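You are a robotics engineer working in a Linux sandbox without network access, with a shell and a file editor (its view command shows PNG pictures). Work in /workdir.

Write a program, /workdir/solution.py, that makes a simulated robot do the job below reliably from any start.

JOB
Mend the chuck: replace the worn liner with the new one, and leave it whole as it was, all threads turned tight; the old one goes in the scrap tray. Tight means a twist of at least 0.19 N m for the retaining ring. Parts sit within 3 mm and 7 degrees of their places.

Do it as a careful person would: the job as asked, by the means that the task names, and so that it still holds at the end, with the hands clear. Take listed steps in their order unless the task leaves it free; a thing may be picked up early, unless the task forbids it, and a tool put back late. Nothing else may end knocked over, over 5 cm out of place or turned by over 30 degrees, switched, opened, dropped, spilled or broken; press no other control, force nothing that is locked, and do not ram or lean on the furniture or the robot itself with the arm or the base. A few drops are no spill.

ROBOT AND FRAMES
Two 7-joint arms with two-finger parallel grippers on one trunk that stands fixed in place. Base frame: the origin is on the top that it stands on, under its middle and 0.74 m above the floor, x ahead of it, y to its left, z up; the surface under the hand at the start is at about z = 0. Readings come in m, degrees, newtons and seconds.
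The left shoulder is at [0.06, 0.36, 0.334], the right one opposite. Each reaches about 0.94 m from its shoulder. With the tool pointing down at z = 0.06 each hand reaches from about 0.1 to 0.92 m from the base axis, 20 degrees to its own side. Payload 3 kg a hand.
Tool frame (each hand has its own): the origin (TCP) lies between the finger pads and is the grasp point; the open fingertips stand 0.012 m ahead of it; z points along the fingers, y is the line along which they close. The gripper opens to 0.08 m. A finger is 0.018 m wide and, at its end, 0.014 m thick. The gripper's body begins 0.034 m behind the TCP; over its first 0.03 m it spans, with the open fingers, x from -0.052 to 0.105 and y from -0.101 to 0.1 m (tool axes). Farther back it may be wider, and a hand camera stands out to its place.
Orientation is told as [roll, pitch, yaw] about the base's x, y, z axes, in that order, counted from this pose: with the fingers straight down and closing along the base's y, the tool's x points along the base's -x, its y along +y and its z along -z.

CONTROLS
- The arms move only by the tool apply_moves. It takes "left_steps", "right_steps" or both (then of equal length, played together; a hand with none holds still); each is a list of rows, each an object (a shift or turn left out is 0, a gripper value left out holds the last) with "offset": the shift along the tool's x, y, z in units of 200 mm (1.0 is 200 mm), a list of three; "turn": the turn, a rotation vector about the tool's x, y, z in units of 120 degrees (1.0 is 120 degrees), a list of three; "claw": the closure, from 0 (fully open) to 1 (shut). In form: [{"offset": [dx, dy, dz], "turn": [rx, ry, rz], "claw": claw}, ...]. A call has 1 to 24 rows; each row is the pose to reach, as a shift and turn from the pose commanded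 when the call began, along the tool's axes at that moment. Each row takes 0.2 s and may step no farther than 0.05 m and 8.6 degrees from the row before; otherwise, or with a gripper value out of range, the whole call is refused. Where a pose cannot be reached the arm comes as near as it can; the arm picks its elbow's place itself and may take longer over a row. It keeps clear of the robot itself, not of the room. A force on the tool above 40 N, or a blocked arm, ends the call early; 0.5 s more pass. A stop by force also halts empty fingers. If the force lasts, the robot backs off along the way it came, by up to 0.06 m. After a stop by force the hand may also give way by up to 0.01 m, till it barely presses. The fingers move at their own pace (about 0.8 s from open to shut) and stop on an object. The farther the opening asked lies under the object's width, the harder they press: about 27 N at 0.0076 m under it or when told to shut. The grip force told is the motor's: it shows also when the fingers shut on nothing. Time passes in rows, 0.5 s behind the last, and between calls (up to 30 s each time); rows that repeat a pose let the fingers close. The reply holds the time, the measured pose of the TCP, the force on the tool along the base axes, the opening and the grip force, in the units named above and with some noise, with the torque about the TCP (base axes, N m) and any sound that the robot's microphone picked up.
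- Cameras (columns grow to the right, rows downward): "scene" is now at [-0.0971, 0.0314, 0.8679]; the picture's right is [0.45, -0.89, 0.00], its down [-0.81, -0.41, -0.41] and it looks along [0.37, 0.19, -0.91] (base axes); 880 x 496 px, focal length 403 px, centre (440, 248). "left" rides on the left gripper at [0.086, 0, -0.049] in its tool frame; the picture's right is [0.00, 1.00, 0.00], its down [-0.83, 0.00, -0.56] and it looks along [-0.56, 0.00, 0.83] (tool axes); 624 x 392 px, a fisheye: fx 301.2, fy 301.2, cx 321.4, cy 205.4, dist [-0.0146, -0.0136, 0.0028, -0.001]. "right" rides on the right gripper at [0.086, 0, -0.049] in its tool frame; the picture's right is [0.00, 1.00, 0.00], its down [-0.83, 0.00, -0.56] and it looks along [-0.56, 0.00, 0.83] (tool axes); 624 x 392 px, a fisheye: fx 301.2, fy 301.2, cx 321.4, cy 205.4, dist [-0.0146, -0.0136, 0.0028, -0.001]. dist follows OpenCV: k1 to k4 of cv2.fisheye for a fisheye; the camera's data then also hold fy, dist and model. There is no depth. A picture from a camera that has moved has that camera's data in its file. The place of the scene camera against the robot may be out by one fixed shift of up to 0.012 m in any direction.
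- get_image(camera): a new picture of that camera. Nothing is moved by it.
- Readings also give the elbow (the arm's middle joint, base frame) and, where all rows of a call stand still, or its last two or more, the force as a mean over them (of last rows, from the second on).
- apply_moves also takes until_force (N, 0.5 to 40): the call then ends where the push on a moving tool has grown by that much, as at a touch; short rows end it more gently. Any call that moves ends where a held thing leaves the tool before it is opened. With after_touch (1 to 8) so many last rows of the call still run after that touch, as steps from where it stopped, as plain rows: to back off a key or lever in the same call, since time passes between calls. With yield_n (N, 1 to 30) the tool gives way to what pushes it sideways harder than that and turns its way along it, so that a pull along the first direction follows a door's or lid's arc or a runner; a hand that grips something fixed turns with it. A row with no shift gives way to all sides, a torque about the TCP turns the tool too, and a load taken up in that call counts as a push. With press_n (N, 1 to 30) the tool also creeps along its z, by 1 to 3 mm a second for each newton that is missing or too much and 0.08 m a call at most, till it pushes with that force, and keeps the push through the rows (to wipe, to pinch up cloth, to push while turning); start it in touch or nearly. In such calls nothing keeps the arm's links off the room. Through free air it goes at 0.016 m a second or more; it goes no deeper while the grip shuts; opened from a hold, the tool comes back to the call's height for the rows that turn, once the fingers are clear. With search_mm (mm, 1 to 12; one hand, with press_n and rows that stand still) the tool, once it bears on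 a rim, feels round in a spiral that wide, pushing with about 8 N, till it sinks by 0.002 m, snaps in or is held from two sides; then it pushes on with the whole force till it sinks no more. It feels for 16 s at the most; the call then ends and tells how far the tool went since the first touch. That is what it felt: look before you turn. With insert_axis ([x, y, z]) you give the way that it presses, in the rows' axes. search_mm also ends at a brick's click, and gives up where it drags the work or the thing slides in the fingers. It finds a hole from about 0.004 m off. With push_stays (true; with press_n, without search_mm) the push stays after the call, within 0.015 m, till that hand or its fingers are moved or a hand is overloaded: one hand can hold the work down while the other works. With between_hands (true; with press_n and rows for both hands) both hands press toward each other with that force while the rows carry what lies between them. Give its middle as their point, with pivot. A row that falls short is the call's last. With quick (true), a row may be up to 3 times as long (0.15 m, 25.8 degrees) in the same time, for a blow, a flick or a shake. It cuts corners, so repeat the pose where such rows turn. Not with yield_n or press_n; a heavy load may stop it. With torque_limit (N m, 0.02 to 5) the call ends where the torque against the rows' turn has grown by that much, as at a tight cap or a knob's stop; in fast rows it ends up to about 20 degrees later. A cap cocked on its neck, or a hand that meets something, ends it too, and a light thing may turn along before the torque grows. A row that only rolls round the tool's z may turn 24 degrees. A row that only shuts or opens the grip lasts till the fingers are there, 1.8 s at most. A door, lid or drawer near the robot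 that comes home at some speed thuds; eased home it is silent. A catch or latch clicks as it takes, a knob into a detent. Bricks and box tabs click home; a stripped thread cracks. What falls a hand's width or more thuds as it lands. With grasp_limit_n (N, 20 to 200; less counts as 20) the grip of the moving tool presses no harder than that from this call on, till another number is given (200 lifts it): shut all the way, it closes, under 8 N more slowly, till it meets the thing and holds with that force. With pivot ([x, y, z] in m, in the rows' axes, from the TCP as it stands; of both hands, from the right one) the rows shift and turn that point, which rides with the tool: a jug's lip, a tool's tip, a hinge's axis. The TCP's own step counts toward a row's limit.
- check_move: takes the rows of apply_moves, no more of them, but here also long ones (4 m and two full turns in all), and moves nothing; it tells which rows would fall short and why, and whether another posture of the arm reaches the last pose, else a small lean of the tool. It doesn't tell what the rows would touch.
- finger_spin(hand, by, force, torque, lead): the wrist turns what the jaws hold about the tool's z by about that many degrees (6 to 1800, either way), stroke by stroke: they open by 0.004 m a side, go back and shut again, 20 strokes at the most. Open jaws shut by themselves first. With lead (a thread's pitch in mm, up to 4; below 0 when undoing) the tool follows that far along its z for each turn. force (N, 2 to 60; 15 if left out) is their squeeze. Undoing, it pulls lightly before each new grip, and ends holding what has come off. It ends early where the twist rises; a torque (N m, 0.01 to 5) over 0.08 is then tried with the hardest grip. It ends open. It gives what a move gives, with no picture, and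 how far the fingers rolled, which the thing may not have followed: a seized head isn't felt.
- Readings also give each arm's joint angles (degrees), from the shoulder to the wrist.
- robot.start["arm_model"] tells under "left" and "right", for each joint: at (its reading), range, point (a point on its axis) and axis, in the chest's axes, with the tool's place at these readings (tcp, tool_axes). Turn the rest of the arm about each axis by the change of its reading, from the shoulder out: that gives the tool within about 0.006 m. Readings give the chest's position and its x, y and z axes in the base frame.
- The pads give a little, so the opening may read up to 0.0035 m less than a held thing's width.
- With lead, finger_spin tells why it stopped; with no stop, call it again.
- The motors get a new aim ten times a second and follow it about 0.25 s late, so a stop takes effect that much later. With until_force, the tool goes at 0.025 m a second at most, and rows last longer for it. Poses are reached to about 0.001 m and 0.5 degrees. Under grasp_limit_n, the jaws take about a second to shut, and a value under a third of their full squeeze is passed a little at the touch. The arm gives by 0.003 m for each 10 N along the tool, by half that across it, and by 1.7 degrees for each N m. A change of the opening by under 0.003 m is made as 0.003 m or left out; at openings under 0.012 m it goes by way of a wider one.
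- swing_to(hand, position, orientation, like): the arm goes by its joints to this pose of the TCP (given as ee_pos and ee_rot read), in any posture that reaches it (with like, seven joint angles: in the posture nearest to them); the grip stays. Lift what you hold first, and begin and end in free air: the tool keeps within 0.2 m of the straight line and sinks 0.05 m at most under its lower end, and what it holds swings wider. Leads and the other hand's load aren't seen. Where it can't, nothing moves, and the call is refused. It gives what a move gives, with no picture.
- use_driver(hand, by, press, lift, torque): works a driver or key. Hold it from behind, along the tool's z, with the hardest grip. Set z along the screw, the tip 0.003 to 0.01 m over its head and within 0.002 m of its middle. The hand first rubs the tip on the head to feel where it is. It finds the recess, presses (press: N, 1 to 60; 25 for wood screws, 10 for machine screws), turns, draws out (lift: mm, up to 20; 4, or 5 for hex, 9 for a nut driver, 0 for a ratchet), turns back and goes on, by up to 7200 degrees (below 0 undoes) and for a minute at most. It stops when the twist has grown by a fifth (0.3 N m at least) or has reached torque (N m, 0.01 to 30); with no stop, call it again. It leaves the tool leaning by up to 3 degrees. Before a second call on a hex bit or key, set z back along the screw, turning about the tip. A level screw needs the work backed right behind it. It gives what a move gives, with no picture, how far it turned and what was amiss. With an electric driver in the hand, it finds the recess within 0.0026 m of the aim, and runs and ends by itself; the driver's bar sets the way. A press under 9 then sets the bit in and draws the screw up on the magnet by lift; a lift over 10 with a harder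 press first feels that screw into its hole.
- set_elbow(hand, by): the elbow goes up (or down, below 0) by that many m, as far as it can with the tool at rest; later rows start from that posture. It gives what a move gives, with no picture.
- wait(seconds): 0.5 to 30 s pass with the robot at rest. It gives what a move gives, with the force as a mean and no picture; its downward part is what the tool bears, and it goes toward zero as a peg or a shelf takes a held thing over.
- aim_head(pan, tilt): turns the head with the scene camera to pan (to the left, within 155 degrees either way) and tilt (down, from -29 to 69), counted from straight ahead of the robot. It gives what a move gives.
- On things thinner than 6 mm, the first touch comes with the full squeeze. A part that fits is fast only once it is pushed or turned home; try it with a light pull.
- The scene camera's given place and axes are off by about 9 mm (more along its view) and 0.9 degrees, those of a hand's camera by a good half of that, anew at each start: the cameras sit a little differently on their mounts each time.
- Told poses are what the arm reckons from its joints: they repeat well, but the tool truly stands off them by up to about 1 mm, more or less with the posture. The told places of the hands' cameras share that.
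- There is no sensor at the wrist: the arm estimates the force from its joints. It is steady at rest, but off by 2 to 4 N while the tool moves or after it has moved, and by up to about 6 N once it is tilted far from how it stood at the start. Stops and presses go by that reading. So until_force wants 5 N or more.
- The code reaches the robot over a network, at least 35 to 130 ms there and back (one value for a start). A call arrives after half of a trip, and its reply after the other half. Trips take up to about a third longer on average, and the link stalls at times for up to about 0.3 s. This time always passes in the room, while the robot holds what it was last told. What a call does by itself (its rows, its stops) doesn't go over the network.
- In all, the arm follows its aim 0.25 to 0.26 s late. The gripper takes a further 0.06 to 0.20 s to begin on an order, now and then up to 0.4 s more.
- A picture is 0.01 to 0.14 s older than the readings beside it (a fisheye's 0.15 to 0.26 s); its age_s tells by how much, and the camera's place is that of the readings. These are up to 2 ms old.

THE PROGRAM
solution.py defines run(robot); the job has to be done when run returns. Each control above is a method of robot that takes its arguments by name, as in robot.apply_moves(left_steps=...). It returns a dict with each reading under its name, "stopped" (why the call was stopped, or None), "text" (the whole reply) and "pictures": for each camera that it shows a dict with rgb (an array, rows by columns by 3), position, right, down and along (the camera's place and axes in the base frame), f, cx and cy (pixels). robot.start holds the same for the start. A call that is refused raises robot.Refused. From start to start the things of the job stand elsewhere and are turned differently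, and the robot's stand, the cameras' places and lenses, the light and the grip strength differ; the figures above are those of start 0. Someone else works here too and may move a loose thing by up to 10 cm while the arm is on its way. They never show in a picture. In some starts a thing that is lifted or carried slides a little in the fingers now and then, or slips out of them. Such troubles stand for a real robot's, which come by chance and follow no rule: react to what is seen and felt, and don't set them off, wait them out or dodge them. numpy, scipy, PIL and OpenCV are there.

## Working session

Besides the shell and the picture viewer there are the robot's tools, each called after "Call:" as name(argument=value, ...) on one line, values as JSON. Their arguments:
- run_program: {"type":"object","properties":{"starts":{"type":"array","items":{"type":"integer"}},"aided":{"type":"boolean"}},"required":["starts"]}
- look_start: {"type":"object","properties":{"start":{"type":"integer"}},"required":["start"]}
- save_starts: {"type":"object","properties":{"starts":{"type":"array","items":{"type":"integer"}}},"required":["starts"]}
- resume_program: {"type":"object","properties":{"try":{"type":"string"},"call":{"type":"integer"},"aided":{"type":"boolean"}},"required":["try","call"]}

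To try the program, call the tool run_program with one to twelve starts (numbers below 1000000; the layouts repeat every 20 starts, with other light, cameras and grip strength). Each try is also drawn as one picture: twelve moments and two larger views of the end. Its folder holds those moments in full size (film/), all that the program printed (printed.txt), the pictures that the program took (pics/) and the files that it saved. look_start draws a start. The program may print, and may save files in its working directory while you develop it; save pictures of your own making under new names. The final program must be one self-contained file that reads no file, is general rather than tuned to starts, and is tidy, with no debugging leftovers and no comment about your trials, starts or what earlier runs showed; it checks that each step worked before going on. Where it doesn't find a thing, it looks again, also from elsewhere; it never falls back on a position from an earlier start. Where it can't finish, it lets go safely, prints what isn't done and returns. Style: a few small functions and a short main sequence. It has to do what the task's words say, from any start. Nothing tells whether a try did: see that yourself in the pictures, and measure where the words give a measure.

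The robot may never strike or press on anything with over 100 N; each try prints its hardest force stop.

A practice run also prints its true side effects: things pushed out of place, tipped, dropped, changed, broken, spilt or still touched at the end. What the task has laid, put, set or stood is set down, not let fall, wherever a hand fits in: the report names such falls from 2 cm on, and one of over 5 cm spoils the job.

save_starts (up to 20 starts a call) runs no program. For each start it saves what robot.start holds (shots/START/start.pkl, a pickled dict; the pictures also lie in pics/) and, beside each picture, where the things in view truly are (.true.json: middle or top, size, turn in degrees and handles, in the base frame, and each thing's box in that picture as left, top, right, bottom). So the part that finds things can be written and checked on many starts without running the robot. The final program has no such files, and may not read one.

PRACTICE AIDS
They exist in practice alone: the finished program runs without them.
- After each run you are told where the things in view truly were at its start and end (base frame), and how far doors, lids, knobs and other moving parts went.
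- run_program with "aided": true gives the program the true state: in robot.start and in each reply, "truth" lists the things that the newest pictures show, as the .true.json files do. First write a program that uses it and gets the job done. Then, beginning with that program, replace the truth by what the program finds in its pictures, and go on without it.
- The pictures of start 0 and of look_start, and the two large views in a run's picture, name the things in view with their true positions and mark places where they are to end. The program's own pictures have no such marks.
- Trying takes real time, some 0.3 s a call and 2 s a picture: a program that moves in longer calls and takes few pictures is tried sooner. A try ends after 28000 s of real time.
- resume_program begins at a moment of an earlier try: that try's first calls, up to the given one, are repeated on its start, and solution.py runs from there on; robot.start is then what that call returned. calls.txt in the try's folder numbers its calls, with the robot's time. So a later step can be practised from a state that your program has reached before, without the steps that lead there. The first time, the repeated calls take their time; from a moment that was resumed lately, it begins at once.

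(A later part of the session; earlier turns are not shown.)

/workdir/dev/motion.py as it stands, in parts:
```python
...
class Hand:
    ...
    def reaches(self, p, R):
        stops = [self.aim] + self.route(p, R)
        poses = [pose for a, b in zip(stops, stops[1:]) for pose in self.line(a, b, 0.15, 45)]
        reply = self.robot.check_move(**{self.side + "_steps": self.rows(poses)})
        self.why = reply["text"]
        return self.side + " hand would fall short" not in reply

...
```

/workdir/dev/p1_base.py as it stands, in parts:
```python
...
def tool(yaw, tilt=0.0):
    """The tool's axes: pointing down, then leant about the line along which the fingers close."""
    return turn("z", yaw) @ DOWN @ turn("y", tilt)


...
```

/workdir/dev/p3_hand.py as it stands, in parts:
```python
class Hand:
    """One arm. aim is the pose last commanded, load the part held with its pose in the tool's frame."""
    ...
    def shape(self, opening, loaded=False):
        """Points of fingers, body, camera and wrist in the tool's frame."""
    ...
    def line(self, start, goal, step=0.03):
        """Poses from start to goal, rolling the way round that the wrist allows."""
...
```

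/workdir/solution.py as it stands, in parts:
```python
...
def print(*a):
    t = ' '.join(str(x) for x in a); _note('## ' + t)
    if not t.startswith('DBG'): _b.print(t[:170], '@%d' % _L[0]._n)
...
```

```bash
cd /workdir && cat dev/mont.py; ls runs/026_start17/pics | head -30; sed -n '/^151 /,/^191 /p' runs/026_start17/log.txt | cut -c1-250 | sed 's/hand would fall short//' | awk 'NR%2==0' | head -24; sed -n '/^143 /p' runs/026_start17/log.txt
```

```text
import sys,cv2,numpy as np
# usage: mont.py out cols scale [crop x0,y0,x1,y1|-] files...
out,cols,sc,crop=sys.argv[1],int(sys.argv[2]),float(sys.argv[3]),sys.argv[4]
ims=[]
for f in sys.argv[5:]:
    im=cv2.imread(f)
    if crop!='-':
        x0,y0,x1,y1=map(int,crop.split(',')); im=im[y0:y1,x0:x1]
    im=cv2.resize(im,None,fx=sc,fy=sc,interpolation=cv2.INTER_CUBIC if sc>=1 else cv2.INTER_AREA)
    p=f.split('/'); cv2.putText(im,(p[1][:14]+' ' if p[0]=='runs' else '')+p[-1][:-4],(4,14),0,0.45,(0,255,255),1)
    ims.append(im)
h=max(i.shape[0] for i in ims); w=max(i.shape[1] for i in ims)
ims=[cv2.copyMakeBorder(i,0,h-i.shape[0],0,w-i.shape[1],0) for i in ims]
while len(ims)%cols: ims.append(np.zeros_like(ims[0]))
cv2.imwrite(out,np.vstack([np.hstack(ims[k:k+cols]) for k in range(0,len(ims),cols)]))
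000_left.json
000_left.png
000_right.json
000_right.png
000_scene.json
000_scene.png
007_scene.json
007_scene.png
013_left.json
013_left.png
016_left.json
016_left.png
020_left.json
020_left.png
031_right.json
031_right.png
034_right.json
034_right.png
038_right.json
038_right.png
041_right.json
041_right.png
099_right.json
099_right.png
109_right.json
109_right.png
112_right.json
112_right.png
115_right.json
115_right.png
152 check l  n21 d[-278.8   -5.8  127. ] w[-19.  42.  46.]  left : row 12, 13, 14, 15, 16, 17, 18, 19, 20, 21 (row 12: the arm would meet the other arm; short by 0.003 m
154 check l  n13 d[-278.8   -5.8  127. ] w[-42.  30. 102.]  left : row 10, 11, 12, 13 (row 10: the arm would meet the robot's body; short by 0.03 m and 13.0 degrees; no 
156 check l  n16 d[-278.8   -5.8  127. ] w[-65.   7. 156.]  left : row 16 (row 16: the arm would meet the robot's body; short by 0.03 m and 1.0 degrees; no clear posture
158 swing l {'hand': 'left', 'position': [np.float64(0.48), np.float64(0.36), np.float64(0.52)], 'orientation': [np.float64(0.0), np.float64(0.0), np.float64(0.0)], 'like': [np.float64(0.0), 0, 0, 130, 0, 60, np.float64(0.0)]} | t219 [0.4798, 0.3602,
160 check r  n11 d[ 36.5  44.9 179.6] w[ 0. -0. -1.]  every row is in reach
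162 check r  n20 d[211.3 181.9 127. ] w[ 0.  0. 28.]  right : row 14, 15, 16, 17, 18, 19, 20 (row 14: joint 4 at its end (1 is at the shoulder); short by 0.01 m an
164 check r  n20 d[211.3 181.9 127. ] w[ 0.  0. 88.]  right : row 14, 15, 16, 17, 18, 19, 20 (row 14: joint 4 at its end (1 is at the shoulder); short by 0.01 m an
166 check r  n23 d[211.3 181.9 127. ] w[ -0.  -0. 148.]  right : row 16, 17, 18, 19, 20, 21, 22, 23 (row 16: joint 4 at its end (1 is at the shoulder); short by 0.009
168 check r  n21 d[211.3 181.9 127. ] w[ -4. -15. -32.]  right : row 15, 16, 17, 18, 19, 20, 21 (row 15: the arm would meet the robot's body; short by 0.009 m and 1.0
170 check r  n20 d[211.3 181.9 127. ] w[-12. -12. -91.]  right : row 13, 14, 15, 16, 17, 18, 19, 20 (row 13: joint 4 at its end (1 is at the shoulder); short by 0.009
172 check r  n21 d[211.3 181.9 127. ] w[-4. 15. 28.]  right : row 15, 16, 17, 18, 19, 20, 21 (row 15: joint 4 at its end (1 is at the shoulder); short by 0.013 m a
174 check r  n21 d[211.3 181.9 127. ] w[-12.  12.  87.]  right : row 15, 16, 17, 18, 19, 20, 21 (row 15: joint 4 at its end (1 is at the shoulder); short by 0.009 m a
176 check r  n13 d[211.3 181.9 127. ] w[-19.   6. 147.]  right : row 9, 10, 11, 12, 13 (row 9: joint 4 at its end (1 is at the shoulder); short by 0.01 m and 5.0 degr
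178 check r  n21 d[211.3 181.9 127. ] w[ -8. -27. -31.]  right : row 14, 15, 16, 17, 18, 19, 20, 21 (row 14: joint 4 at its end (1 is at the shoulder); short by 0.01 
180 check r  n20 d[211.3 181.9 127. ] w[-22. -22. -90.]  right : row 15, 16, 17, 18, 19, 20 (row 15: joint 4 at its end (1 is at the shoulder); short by 0.016 m and 5
182 check r  n21 d[211.3 181.9 127. ] w[-7. 29. 27.]  right : row 18, 19, 20, 21 (row 18: the arm would meet the robot's body; short by 0.02 m and 3.0 degrees; no 
184 check r  n21 d[211.3 181.9 127. ] w[-23.  24.  86.]  right : row 18, 19, 20, 21 (row 18: the arm would meet the robot's body; short by 0.02 m and 7.0 degrees; no 
186 check r  n14 d[211.3 181.9 127. ] w[-38.  11. 144.]  right : row 11, 12, 13, 14 (row 11: joint 4 at its end (1 is at the shoulder); short by 0.018 m and 10.0 degr
188 check r  n21 d[211.3 181.9 127. ] w[ 13.  44. -30.]  right : row 16, 17, 18, 19, 20, 21 (row 16: the arm would meet the robot's body; short by 0.007 m and 1.0 deg
190 check r  n22 d[211.3 181.9 127. ] w[ 36.  35. -87.]  right : row 14, 15, 16, 17, 18, 19, 20, 21, 22 (row 14: joint 4 at its end (1 is at the shoulder); short by 0
143 check l  n21 d[-278.8   -5.8  127. ] w[ -3. -28. -11.]  left hand would fall short: row 19, 20, 21 (row 19: the arm would meet the robot's body; short by 0.004 m and 0.0 degrees; no clea
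```

```bash
cd /workdir && python3 - <<'E'
import pickle,cv2,numpy as np
ims=[]
for f in ['runs/026_start17/shot119.pkl','runs/026_start17/shot006.pkl']:
    d=pickle.load(open(f,'rb')); im=d['pic']['rgb']; ims.append(cv2.resize(im,(int(im.shape[1]*496/im.shape[0]),496)))
cv2.imwrite('/tmp/a.png',np.hstack(ims)[:,:,::-1])
E
```

```text
(no output)
```

View /tmp/a.png

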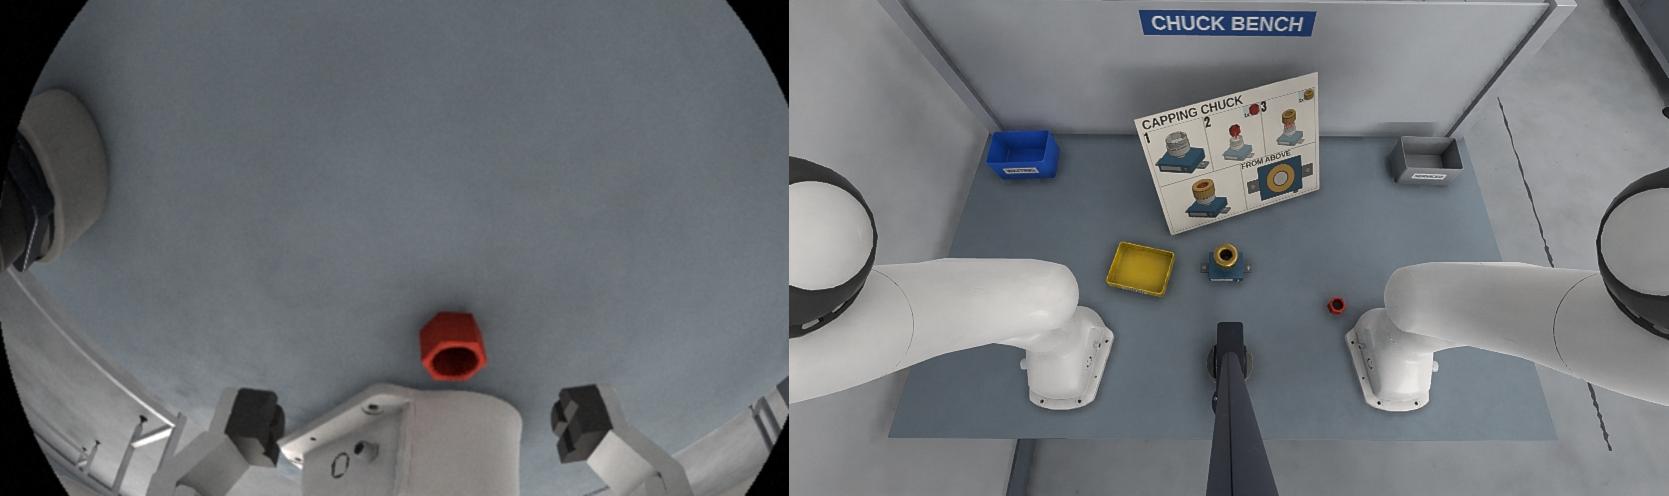

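```bash
cd /workdir && cat dev/p1_base.py dev/p2_vision.py dev/p3_hand.py > solution.py && cat >> solution.py <<'E'

import pickle,re
def run(robot):
    robot.start.setdefault('arm_model', pickle.load(open('/workdir/shots/17/start.pkl','rb'))['arm_model'])
    h=Hand(robot,'left')
    for P,name in (((0.133,-0.25,0.023),'exact'),):
      for tilt in (-15,-22,-28,-33,-40):
        out=[]
        for yaw in range(-140,-39,10):
            R=tool(yaw,tilt); p=np.array(P)
            poses=h.line(h.aim,(p+[0,0,0.06],R))+h.line((p+[0,0,0.06],R),(p,R))
            rows=h.rows(poses)[::-1][::len(poses)//24+1][::-1]
            t=' '.join(robot.check_move(left_steps=rows))
            r=robot.check_move(left_steps=rows)
            m=re.search(r'would (meet the \S+)[^;]*; short by (\S+) m',r['text'])
            out.append('%d:%s'%(yaw,'OK' if 'fall short' not in r['text'] else (m[1][9]+m[2][2:] if m else '?')))
        print(tilt,*out)
    print(r)
E
```

```text
(no output)
```

Call:
resume_program(try="026_start17", call=126)

```text
start 17: the program ran to its end; ended at 220 s after 110 calls; force stops 0; side effects: none; picture: runs/027_start17/film.png
truly, at the start (base frame, m): new liner middle [0.133, -0.25, 0.013], turned -10.0 degrees; retaining ring middle [0.23, 0.01, 0.077], turned -90.0 degrees; worn liner middle [0.23, 0.01, 0.073], turned -90.0 degrees; scrap tray top [0.221, 0.216, 0.004], turned -102.0 degrees; leaflet middle [0.479, -0.013, 0.133], turned -70.0 degrees; waiting bin middle [0.54, 0.56, 0.038], turned -87.0 degrees
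truly, at the end (base frame, m): new liner middle [0.133, -0.25, 0.013], turned -10.0 degrees; retaining ring middle [0.184, 0.111, 0.015], turned -18.0 degrees; worn liner middle [0.223, 0.217, 0.017], turned -90.0 degrees; scrap tray top [0.221, 0.217, 0.004], turned -102.0 degrees; scrap tray middle [0.221, 0.217, 0.014], turned -102.0 degrees; leaflet middle [0.479, -0.013, 0.133], turned -70.0 degrees
-15 -140:r017 -130:r014 -120:r013 -110:r016 -100:r017 -90:r016 -80:r016 -70:r029 -60:r013 -50:r024 -40:r009
-22 -140:r008 -130:r006 -120:r006 -110:r008 -100:r01 -90:r01 -80:r013 -70:r025 -60:r008 -50:r023 -40:r01
-28 -140:o01 -130:OK -120:OK -110:OK -100:r026 -90:r006 -80:r014 -70:r02 -60:r005 -50:r019 -40:r011
-33 -140:OK -130:OK -120:OK -110:OK -100:OK -90:r007 -80:r014 -70:r022 -60:r005 -50:r006 -40:r011
-40 -140:OK -130:OK -120:OK -110:OK -100:OK -90:r007 -80:r016 -70:r022 -60:r003 -50:r007 -40:r01
{'stopped': None, 'text': "left hand would fall short: row 12, 13, 14, 15, 16 (row 12: the arm would meet the robot's body; short by 0.01 m and 3.0 degrees; no clear posture reaches the last pose from here)", 'left hand would fall short': "row 12, 13, 14, 15, 16 (row 12: the arm would meet the robot's body; short by 0.01 m and 3.0 degrees; no clear posture reaches the last pose from here)", 'pictures': {}}
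```

```bash
cd /workdir && sed -n '/^82 /,/^92 /p' runs/026_start11/log.txt | cut -c1-300; echo; sed -n '/^164 /,/^179 /p' runs/026_start15/log.txt | cut -c1-380; grep -n -B3 "flange -" runs/026_start16/log.txt | cut -c1-150 | grep get_i; for s in 14 15; do grep -B4 "LOOK new" runs/026_start$s/log.txt | grep -E "get_i|LOOK new" | cut -c1-110 | head -6; done
```

```text
82 apply r  n1 d[0 0 0] w[0 0 0] claw 0.05 | t153 [0.3305, 0.0101, 0.09] [0.4, -0.2, -170.7] op 0.0755 F[-1  1 -2] q[  26   15   25  144  -16   23 -124] 
83 apply r  n20 d[-0.  -0.   3.5] w[ -0.  -0. 157.]  | t158 [0.3291, 0.0096, 0.0867] [0.1, 0.5, 32.6] op 0.0755 F[ 0  1 -4] q[ 52  14   2 145   0  22  21] 
84 apply r  n3 d[-0.  -0.   0.5] w[ 0.  0. 23.]  | t159 [0.3291, 0.0094, 0.0854] [-0.5, 0.4, 9.0] op 0.0755 F[ 1  0 -3] q[ 56  14  -2 145   1  22  44] 
85 apply r  n1 d[0 0 0] w[0 0 0] claw 1.00 | t161 [0.3288, 0.0098, 0.0858] [-0.3, 0.3, 9.1] op 0.0555 F[ 1 -1 -2] q[ 56  14  -2 145   1  22  44] 
86 apply r  n12 d[ 0.  0. -1.] w[   0.    0. -180.]  | t162 [0.328, 0.0095, 0.0861] [-0.2, 0.4, 17.0] op 0.0548 F[ 1 -2 -2] q[ 57  14  -3 145   2  22  36] STOP 2 (right hand): F passed its limit at 40 N (the readings are from after the stop)
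87 apply r {'until_force': 10} n9 d[  0.2  -0.1 -25. ] w[-0.  0.  0.]  | t163 [0.328, 0.0093, 0.0861] [-0.2, 0.4, 17.0] op 0.0548 F[ 1 -2  0] q[ 57  14  -3 145   2  22  35] STOP 3 (right hand): F changed by as much as was asked
88 apply r {'until_force': 5} n1 d[0. 0. 0.] w[-0.  0.  0.]  | t164 [0.3281, 0.0094, 0.0859] [-0.2, 0.4, 17.0] op 0.0548 F[ 1 -2  0] q[ 57  14  -3 145   2  22  35] 
89 apply r  n1 d[0 0 0] w[0 0 0] claw 0.05 | t165 [0.3281, 0.0094, 0.0859] [-0.2, 0.4, 17.0] op 0.0758 F[ 0 -1  0] q[ 57  14  -3 145   2  22  35] 
90 apply r  n2 d[-2.8  0.2  0.6] w[-0. -0.  8.]  | t166 [0.3315, 0.0107, 0.0856] [0.1, 0.0, 8.9] op 0.0758 F[ 1  0 -1] q[ 58  14  -4 145   3  21  43] 
91 apply r  n1 d[0 0 0] w[0 0 0] claw 1.00 | t167 [0.3314, 0.0105, 0.0856] [0.1, 0.0, 8.9] op 0.0557 F[1 0 0] q[ 58  14  -4 145   3  21  43] 
92 apply r  n12 d[ 0.  0. -1.] w[   0.    0. -180.]  | t170 [0.3288, 0.0097, 0.0857] [0.2, -0.4, -170.6] op 0.0557 F[-4 -1 -1] q[  24   16   27  145  -18   23 -123] 

164 apply l {'until_force': 9} n19 d[-0.  0. 55.] w[0. 0. 0.]  | t286 [0.391, 0.0372, 0.0175] [0.0, -0.2, -89.8] op 0.0760 F[-1  1  0] q[ 43  26   1 142  -2  12 -44] 
165 apply l  n1 d[0 0 0] w[0 0 0] claw 1.00 | t288 [0.391, 0.0372, 0.0174] [0.0, -0.2, -89.8] op 0.0548 F[0 1 0] q[ 43  26   1 142  -2  12 -44] 
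166 apply l {'until_force': 15} n7 d[  0.  -0. -20.] w[0. 0. 0.]  | t290 [0.3908, 0.0369, 0.0377] [0.0, -0.2, -89.8] op 0.0548 F[ 0  0 -2] q[ 42  22   2 143  -2  15 -44] 
167 apply l  n11 d[-125.7  -60.4  -76.7] w[ 0. -0. 14.]  | t293 [0.3306, -0.0888, 0.1141] [0.1, -0.1, -104.0] op 0.0548 F[-1  0 -3] q[ 50  17   9 133  -5  30 -41] 
168 apply l  n1 d[-0.3  0.  -0.1] w[0. 0. 0.]  | t294 [0.3307, -0.0887, 0.1141] [0.1, -0.2, -104.0] op 0.0548 F[-1  0 -2] q[ 50  17   9 133  -5  30 -41] 
169 apply l {'until_force': 5} n13 d[-0.   0.  37.8] w[0. 0. 0.]  | t296 [0.3307, -0.0895, 0.0902] [0.1, -0.2, -104.0] op 0.0548 F[-2  1 -2] q[ 50  21   8 132  -6  27 -40] STOP 10 (left hand): F changed by as much as was asked
170 apply l {'press_n': 6, 'search_mm': 3} n2 d[0 0 0] w[0 0 0]  | t314 [0.3299, -0.0898, 0.0856] [-0.6, 0.1, -103.2] op 0.0548 F[0 3 2] q[ 49  22   9 132  -7  28 -40] the left tool went since the first touch: [0.0001, -0.0005, 0.0001]
171 apply l  n1 d[0 0 0] w[0 0 0] claw 0.05 | t315 [0.3298, -0.0893, 0.0856] [-0.7, 0.2, -103.3] op 0.0760 F[ 0  0 -2] q[ 49  22  10 132  -7  28 -40] 
172 apply l  n1 d[0 0 0] w[0 0 0] claw 0.05 | t316 [0.3297, -0.0893, 0.0856] [-0.7, 0.2, -103.3] op 0.0760 F[ 0  0 -1] q[ 49  22  10 132  -7  28 -40] 
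173 apply l  n1 d[ 0.1  0.4 -0. ] w[-1. -0.  1.]  | t317 [0.33, -0.0904, 0.084] [-0.1, -0.2, -104.3] op 0.0760 F[ 0  1 -2] q[ 49  22  10 132  -7  26 -40] 
174 apply l  n1 d[0.  0.  0.1] w[0. 0. 0.]  | t318 [0.33, -0.0903, 0.084] [-0.1, -0.2, -104.3] op 0.0760 F[ 0  1 -2] q[ 49  22  10 132  -7  27 -40] 
175 finge l {'hand': 'left', 'by': 1300, 'lead': 2.0, 'torque': 0.32, 'force': 25} | t384 [0.3297, -0.0901, 0.0789] [-0.1, -0.1, 75.2] op 0.0700 F[0 2 0] q[   2   39   54  128  -53   40 -190] fingers rolled: 1080.0 / strokes: 7
176 finge l {'hand': 'left', 'by': 1300, 'lead': 2.0, 'torque': 0.32, 'force': 25} | t406 [0.3296, -0.0902, 0.0789] [0.0, -0.1, -115.2] op 0.0700 F[-2  1 -1] q[ 30  25  27 131 -24  28 -39] fingers rolled: 2.0 / strokes: 2 / stopped: the twist at the wrist rose to the torque asked for
177 finge l {'hand': 'left', 'by': 1300, 'lead': 2.0, 'torque': 0.32, 'force': 25} | t418 [0.3297, -0.0899, 0.0786] [-0.1, 0.1, -119.8] op 0.0696 F[-1  1 -1] q[ 29  26  28 131 -25  29 -43] fingers rolled: 1.0 / strokes: 2 / stopped: the twist at the wrist rose to the torque asked for
178 apply l  n1 d[0 0 0] w[0 0 0] claw 0.05 | t419 [0.3297, -0.0899, 0.0785] [-0.1, 0.1, -119.8] op 0.0756 F[-1  1 -1] q[ 29  26  28 131 -25  29 -43] 
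179 check l  n16 d[  0.5   0.4 -71.4] w[-0.  0. 94.]  every row is in reach
118-111 get_i r {'camera': 'right'} new[0.39, 0.084, 0.013] y18.0 t0 ret[0.205, 0.087, 0.015] y109.0 t0 wor[0.273, 0.244, 0.056] y-90.0 t0
125-114 get_i r {'camera': 'right'} new[0.39, 0.084, 0.013] y18.0 t0 ret[0.205, 0.087, 0.015] y109.0 t0 wor[0.281, 0.239, 0.057] y-90.0 t0
80 get_i r {'camera': 'right'} new[0.271, -0.155, 0.013] y140.0 t0 ret[0.387, 0.136, 0.055] y112.0 t0 wor[0.33
   LOOK new liner none
104 get_i r {'camera': 'right'} new[0.271, -0.155, 0.013] y140.0 t0 ret[0.387, 0.136, 0.015] y112.0 t0 wor[0.2
   LOOK new liner [ 0.2691 -0.1694  0.013 ] yaw2.6 lean0 moved 14.6
107 get_i r {'camera': 'right'} new[0.271, -0.155, 0.013] y140.0 t0 ret[0.387, 0.136, 0.015] y112.0 t0 wor[0.2
   LOOK new liner [ 0.2692 -0.1692  0.013 ] yaw2.7 lean0 moved 0.3
86 get_i r {'camera': 'left'} new[0.222, -0.048, 0.013] y-31.0 t0 ret[0.391, 0.037, 0.055] y103.0 t0 wor[0.33,
   LOOK new liner none
115 get_i r {'camera': 'right'} new[0.222, -0.048, 0.013] y-31.0 t0 ret[0.391, 0.037, 0.015] y103.0 t0 wor[0.2
   LOOK new liner [ 0.2187 -0.058   0.013 ] yaw23.8 lean0 moved 11.2
122 get_i r {'camera': 'right'} new[0.222, -0.048, 0.013] y-31.0 t0 ret[0.391, 0.037, 0.015] y103.0 t0 wor[0.2
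123 get_i r {'camera': 'right'} new[0.222, -0.048, 0.013] y-31.0 t0 ret[0.391, 0.037, 0.015] y103.0 t0 wor[0.2
```

```bash
cd /workdir && python3 - <<'E'
import pickle,cv2,numpy as np
ims=[pickle.load(open(f,'rb'))['pic']['rgb'] for f in ['runs/026_start16/shot111.pkl','runs/026_start14/shot104.pkl','runs/026_start15/shot115.pkl','runs/026_start11/shot179.pkl']]
cv2.imwrite('/tmp/a.png',np.vstack([np.hstack(ims[:2]),np.hstack(ims[2:])])[:,:,::-1])
E
```

```text
(no output)
```

View /tmp/a.png

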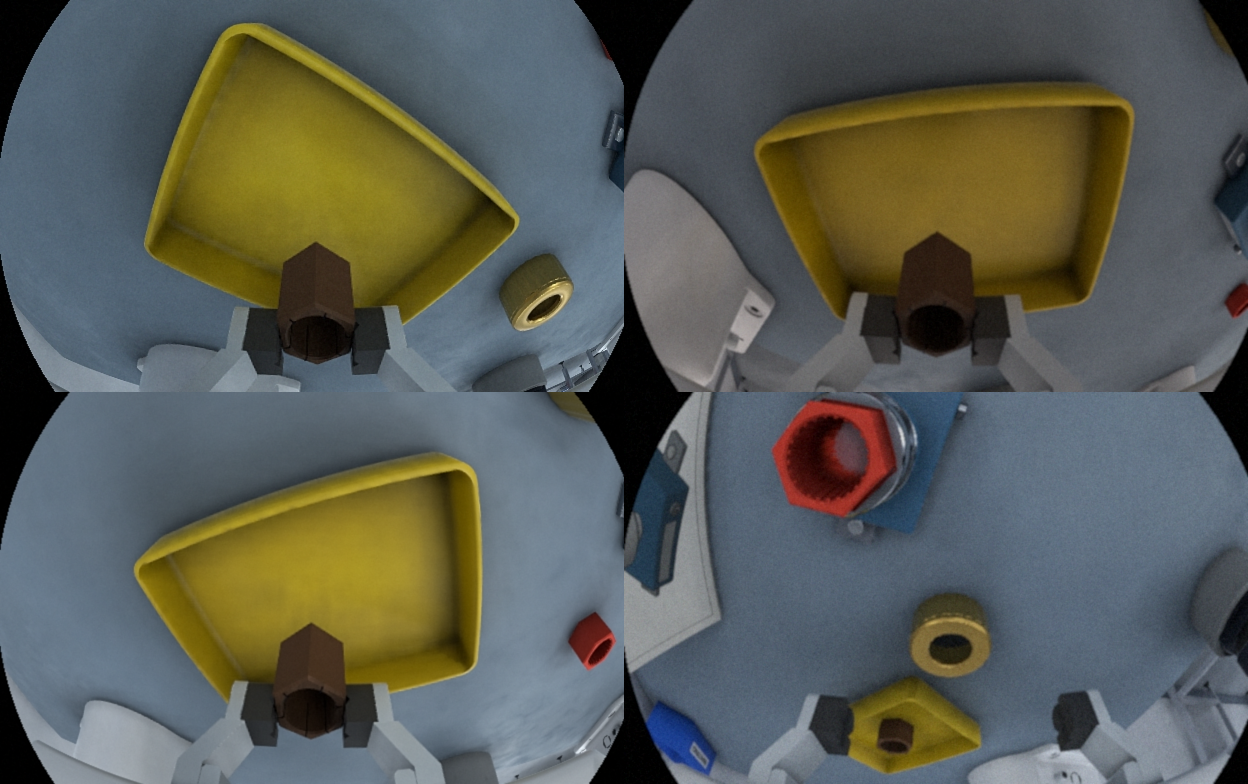

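```bash
cd /workdir && python3 - <<'E'
import pickle,glob,json,numpy as np
for d in sorted(glob.glob('runs/02[2-6]_start*')):
    n=int(d.split('start')[1]); T0={}
    for f in glob.glob('shots/%d/pics/*.true.json'%(n%20)):
        j=json.load(open(f)); j=j if isinstance(j,list) else j.get('things',j.get('truth'))
        for x in j: T0[x['name']]=np.array(x.get('centre',x.get('middle',x.get('top'))))
    seq={}
    for f in sorted(glob.glob(d+'/shot*.pkl')):
        t=pickle.load(open(f,'rb'))['truth'] or []
        for x in t:
            c=np.array(x.get('centre',x.get('top')))
            L=seq.setdefault(x['name'],[])
            if not L or np.linalg.norm((c-L[-1][1])[:2])>0.004: L.append((f[-7:-4],c))
    out=[]
    for k,L in seq.items():
        if k in T0 and np.linalg.norm((L[0][1]-T0[k])[:2])>0.004: out.append(('first',k,T0[k],L[0]))
        if k not in('new liner','worn liner','retaining ring') and len(L)>1: out.append((k,L))
        if k=='new liner' and len(L)>2: out.append((k,L))
    if out: print(d,out)
print(t[0])
E
```

```text
runs/026_start12 [('new liner', [('006', array([ 0.29 , -0.138,  0.013])), ('124', array([ 0.23 , -0.123,  0.013])), ('145', array([0.33 , 0.11 , 0.073]))])]
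runs/026_start6 [('new liner', [('006', array([ 0.434, -0.053,  0.013])), ('134', array([ 0.421, -0.127,  0.013])), ('151', array([ 0.33 , -0.09 ,  0.073]))])]
{'name': 'new liner', 'centre': [0.33, -0.09, 0.073], 'size': [0.034, 0.039, 0.026], 'yaw': 30.0, 'tilt': 0, 'foot_top_z': [0.06, 0.086]}
```

```bash
cd /workdir; sed -n '/^116 /,/^131 /p' runs/026_start12/log.txt | cut -c1-170; echo; sed -n '/^126 /,/^140 /p' runs/026_start6/log.txt | cut -c1-170
```

```text
116 check l  n21 d[-198.7  -71.3  210.1] w[ 0. -0. 20.]  every row is in reach
117 apply l  n20 d[-198.7  -71.3  210.1] w[ 0. -0. 20.]  | t200 [0.289, -0.1386, 0.1194] [-0.3, 0.1, -110.1] op 0.0799 F[-1  0  0] q[ 56  20   9 127  -6  33 -41] 
118 apply l  n1 d[0. 0. 0.] w[ 0. -0. -0.]  | t201 [0.2891, -0.1386, 0.1195] [-0.2, 0.0, -110.1] op 0.0799 F[0 0 0] q[ 56  20   9 128  -6  33 -41] 
119 get_i r {'camera': 'left'} new[0.29, -0.138, 0.013] y-110.0 t0 ret[0.392, 0.235, 0.015] y108.0 t0 wor[0.234, 0.22, 0.017] y-91.0 t0
   LOOK new liner [ 0.2907 -0.1372  0.013 ] yaw9.7 lean0 moved 2.3
120 check l  n8 d[ 2.2  0.8 97. ] w[ -0.   0. -30.]  every row is in reach
121 apply l  n1 d[0 0 0] w[0 0 0] claw 0.26 | t202 [0.2891, -0.1386, 0.1195] [-0.2, 0.0, -110.6] op 0.0591 F[0 0 0] q[ 56  20   9 128  -6  33 -41] 
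122 apply l  n7 d[ 2.2  0.8 42. ] w[ -0.   0. -30.]  | t204 [0.2901, -0.1376, 0.0777] [-0.2, 0.1, -80.5] op 0.0591 F[ 1 -1 -1] q[ 62  25   3 127  -3  28 -14] 
123 apply l  n1 d[ 0.2  0.5 -0.2] w[0. 0. 0.]  | t205 [0.2902, -0.1374, 0.0776] [-0.2, 0.1, -80.5] op 0.0591 F[ 1 -1 -1] q[ 62  25   3 127  -3  28 -14] 
124 get_i r {'camera': 'left'} new[0.23, -0.123, 0.013] y-106.0 t0 ret[0.392, 0.235, 0.015] y108.0 t0 wor[0.234, 0.22, 0.017] y-91.0 t0
   LOOK new liner [ 0.2293 -0.1229  0.013 ] yaw11.6 lean0 moved 63.1
125 check l  n6 d[ 24.4 -58.2  55. ] w[-0.  0. -2.]  every row is in reach
126 apply l  n1 d[0 0 0] w[0 0 0] claw 0.26 | t206 [0.2902, -0.1374, 0.0776] [-0.2, 0.1, -80.5] op 0.0591 F[ 1 -1 -1] q[ 62  25   3 127  -3  28 -14] 
127 apply l  n6 d[ 24.4 -58.2  -0. ] w[-0.  0. -2.]  | t208 [0.2288, -0.1225, 0.0781] [-0.1, -0.1, -78.4] op 0.0591 F[ 1 -1  1] q[ 66  21   4 135  -3  24  -5] 
128 apply l  n1 d[-0.3  0.3  0.1] w[ 0. -0. -0.]  | t209 [0.2289, -0.1225, 0.078] [-0.1, 0.0, -78.4] op 0.0591 F[ 1 -1  1] q[ 66  21   4 135  -3  24  -5] 
129 get_i r {'camera': 'left'} new[0.23, -0.123, 0.013] y-106.0 t0 ret[0.392, 0.235, 0.015] y108.0 t0 wor[0.234, 0.22, 0.017] y-91.0 t0
   LOOK new liner [ 0.2314 -0.1229  0.013 ] yaw13.2 lean0 moved 2.1
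130 apply l  n1 d[-0.4  2.   0. ] w[-0.  0. -2.]  | t210 [0.2315, -0.1227, 0.078] [-0.1, -0.1, -77.0] op 0.0591 F[0 0 0] q[ 66  21   4 135  -3  24  -4] 
131 apply l {'until_force': 9} n19 d[-0.  0. 55.] w[0. 0. 0.]  | t215 [0.2312, -0.1222, 0.0231] [-0.1, -0.1, -77.1] op 0.0591 F[ 1 -1  1] q[ 67  29   3 133  -5  18  -3] 

126 swing l {'hand': 'left', 'position': [np.float64(0.359583286428358), np.float64(-0.14123489680222892), np.float64(0.33)], 'orientation': [np.float64(0.0), np.float64(
127 check l  n15 d[105.9  49.4 210.2] w[  0.  -0. -11.]  every row is in reach
128 apply l  n15 d[105.9  49.4 210.2] w[  0.  -0. -11.]  | t221 [0.4333, -0.0504, 0.12] [0.0, -0.3, -92.9] op 0.0760 F[ 1 -1  1] q[ 52  20  -4 127   3  33 -47] 
129 get_i r {'camera': 'left'} new[0.434, -0.053, 0.013] y116.0 t0 ret[0.438, -0.185, 0.015] y102.0 t0 wor[0.237, 0.08, 0.017] y-90.0 t0
   LOOK new liner [ 0.4335 -0.0537  0.013 ] yaw-3.2 lean0 moved 3.3
130 check l  n12 d[-3.3  0.4 97. ] w[-0. -0. 61.]  every row is in reach
131 apply l  n1 d[0 0 0] w[0 0 0] claw 0.26 | t222 [0.4331, -0.0505, 0.1198] [0.0, -0.3, -92.9] op 0.0589 F[ 1 -1  0] q[ 52  20  -4 127   3  33 -47] 
132 apply l  n11 d[-3.3  0.4 42. ] w[-0. -0. 61.]  | t225 [0.4333, -0.0542, 0.0778] [0.0, -0.1, -153.6] op 0.0589 F[ 0  0 -1] q[  40   26    8  125   -7   29 -101] 
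133 apply l  n1 d[ 0.3 -0.2 -0.1] w[ 0.  0. -0.]  | t226 [0.4335, -0.054, 0.0778] [0.0, -0.1, -153.5] op 0.0589 F[-1  0 -1] q[  40   26    8  125   -7   29 -101] 
134 get_i r {'camera': 'left'} new[0.421, -0.127, 0.013] y119.0 t0 ret[0.438, -0.185, 0.015] y102.0 t0 wor[0.237, 0.08, 0.017] y-90.0 t0
   LOOK new liner [ 0.4205 -0.1296  0.013 ] yaw-1.5 lean0 moved 77.0
135 check l  n10 d[-45.8  61.9  55. ] w[-0. -0. 58.]  every row is in reach
136 apply l  n1 d[0 0 0] w[0 0 0] claw 0.26 | t227 [0.4335, -0.054, 0.0778] [0.0, -0.1, -153.5] op 0.0589 F[-1  0 -1] q[  40   26    8  125   -7   29 -101] 
137 apply l  n10 d[-45.8  61.9   0. ] w[-0. -0. 58.]  | t230 [0.4205, -0.1293, 0.0779] [0.2, 0.0, 148.3] op 0.0589 F[1 0 0] q[  35   34   18  114  -18   35 -147] 
138 apply l  n1 d[ 0.1  0.2 -0.1] w[-0. -0. -0.]  | t230 [0.4204, -0.1293, 0.078] [0.2, 0.0, 148.4] op 0.0589 F[1 0 0] q[  35   34   18  114  -18   35 -147] 
139 get_i r {'camera': 'left'} new[0.421, -0.127, 0.013] y119.0 t0 ret[0.438, -0.185, 0.015] y102.0 t0 wor[0.237, 0.08, 0.017] y-90.0 t0
   LOOK new liner [ 0.4205 -0.1279  0.013 ] yaw-0.8 lean0 moved 1.7
140 apply l  n1 d[-0.9 -1.5 -0. ] w[ 0.  0. -1.]  | t232 [0.4204, -0.1284, 0.078] [0.2, 0.0, 148.9] op 0.0589 F[ 1 -1  0] q[  35   34   18  114  -17   35 -146] 
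```

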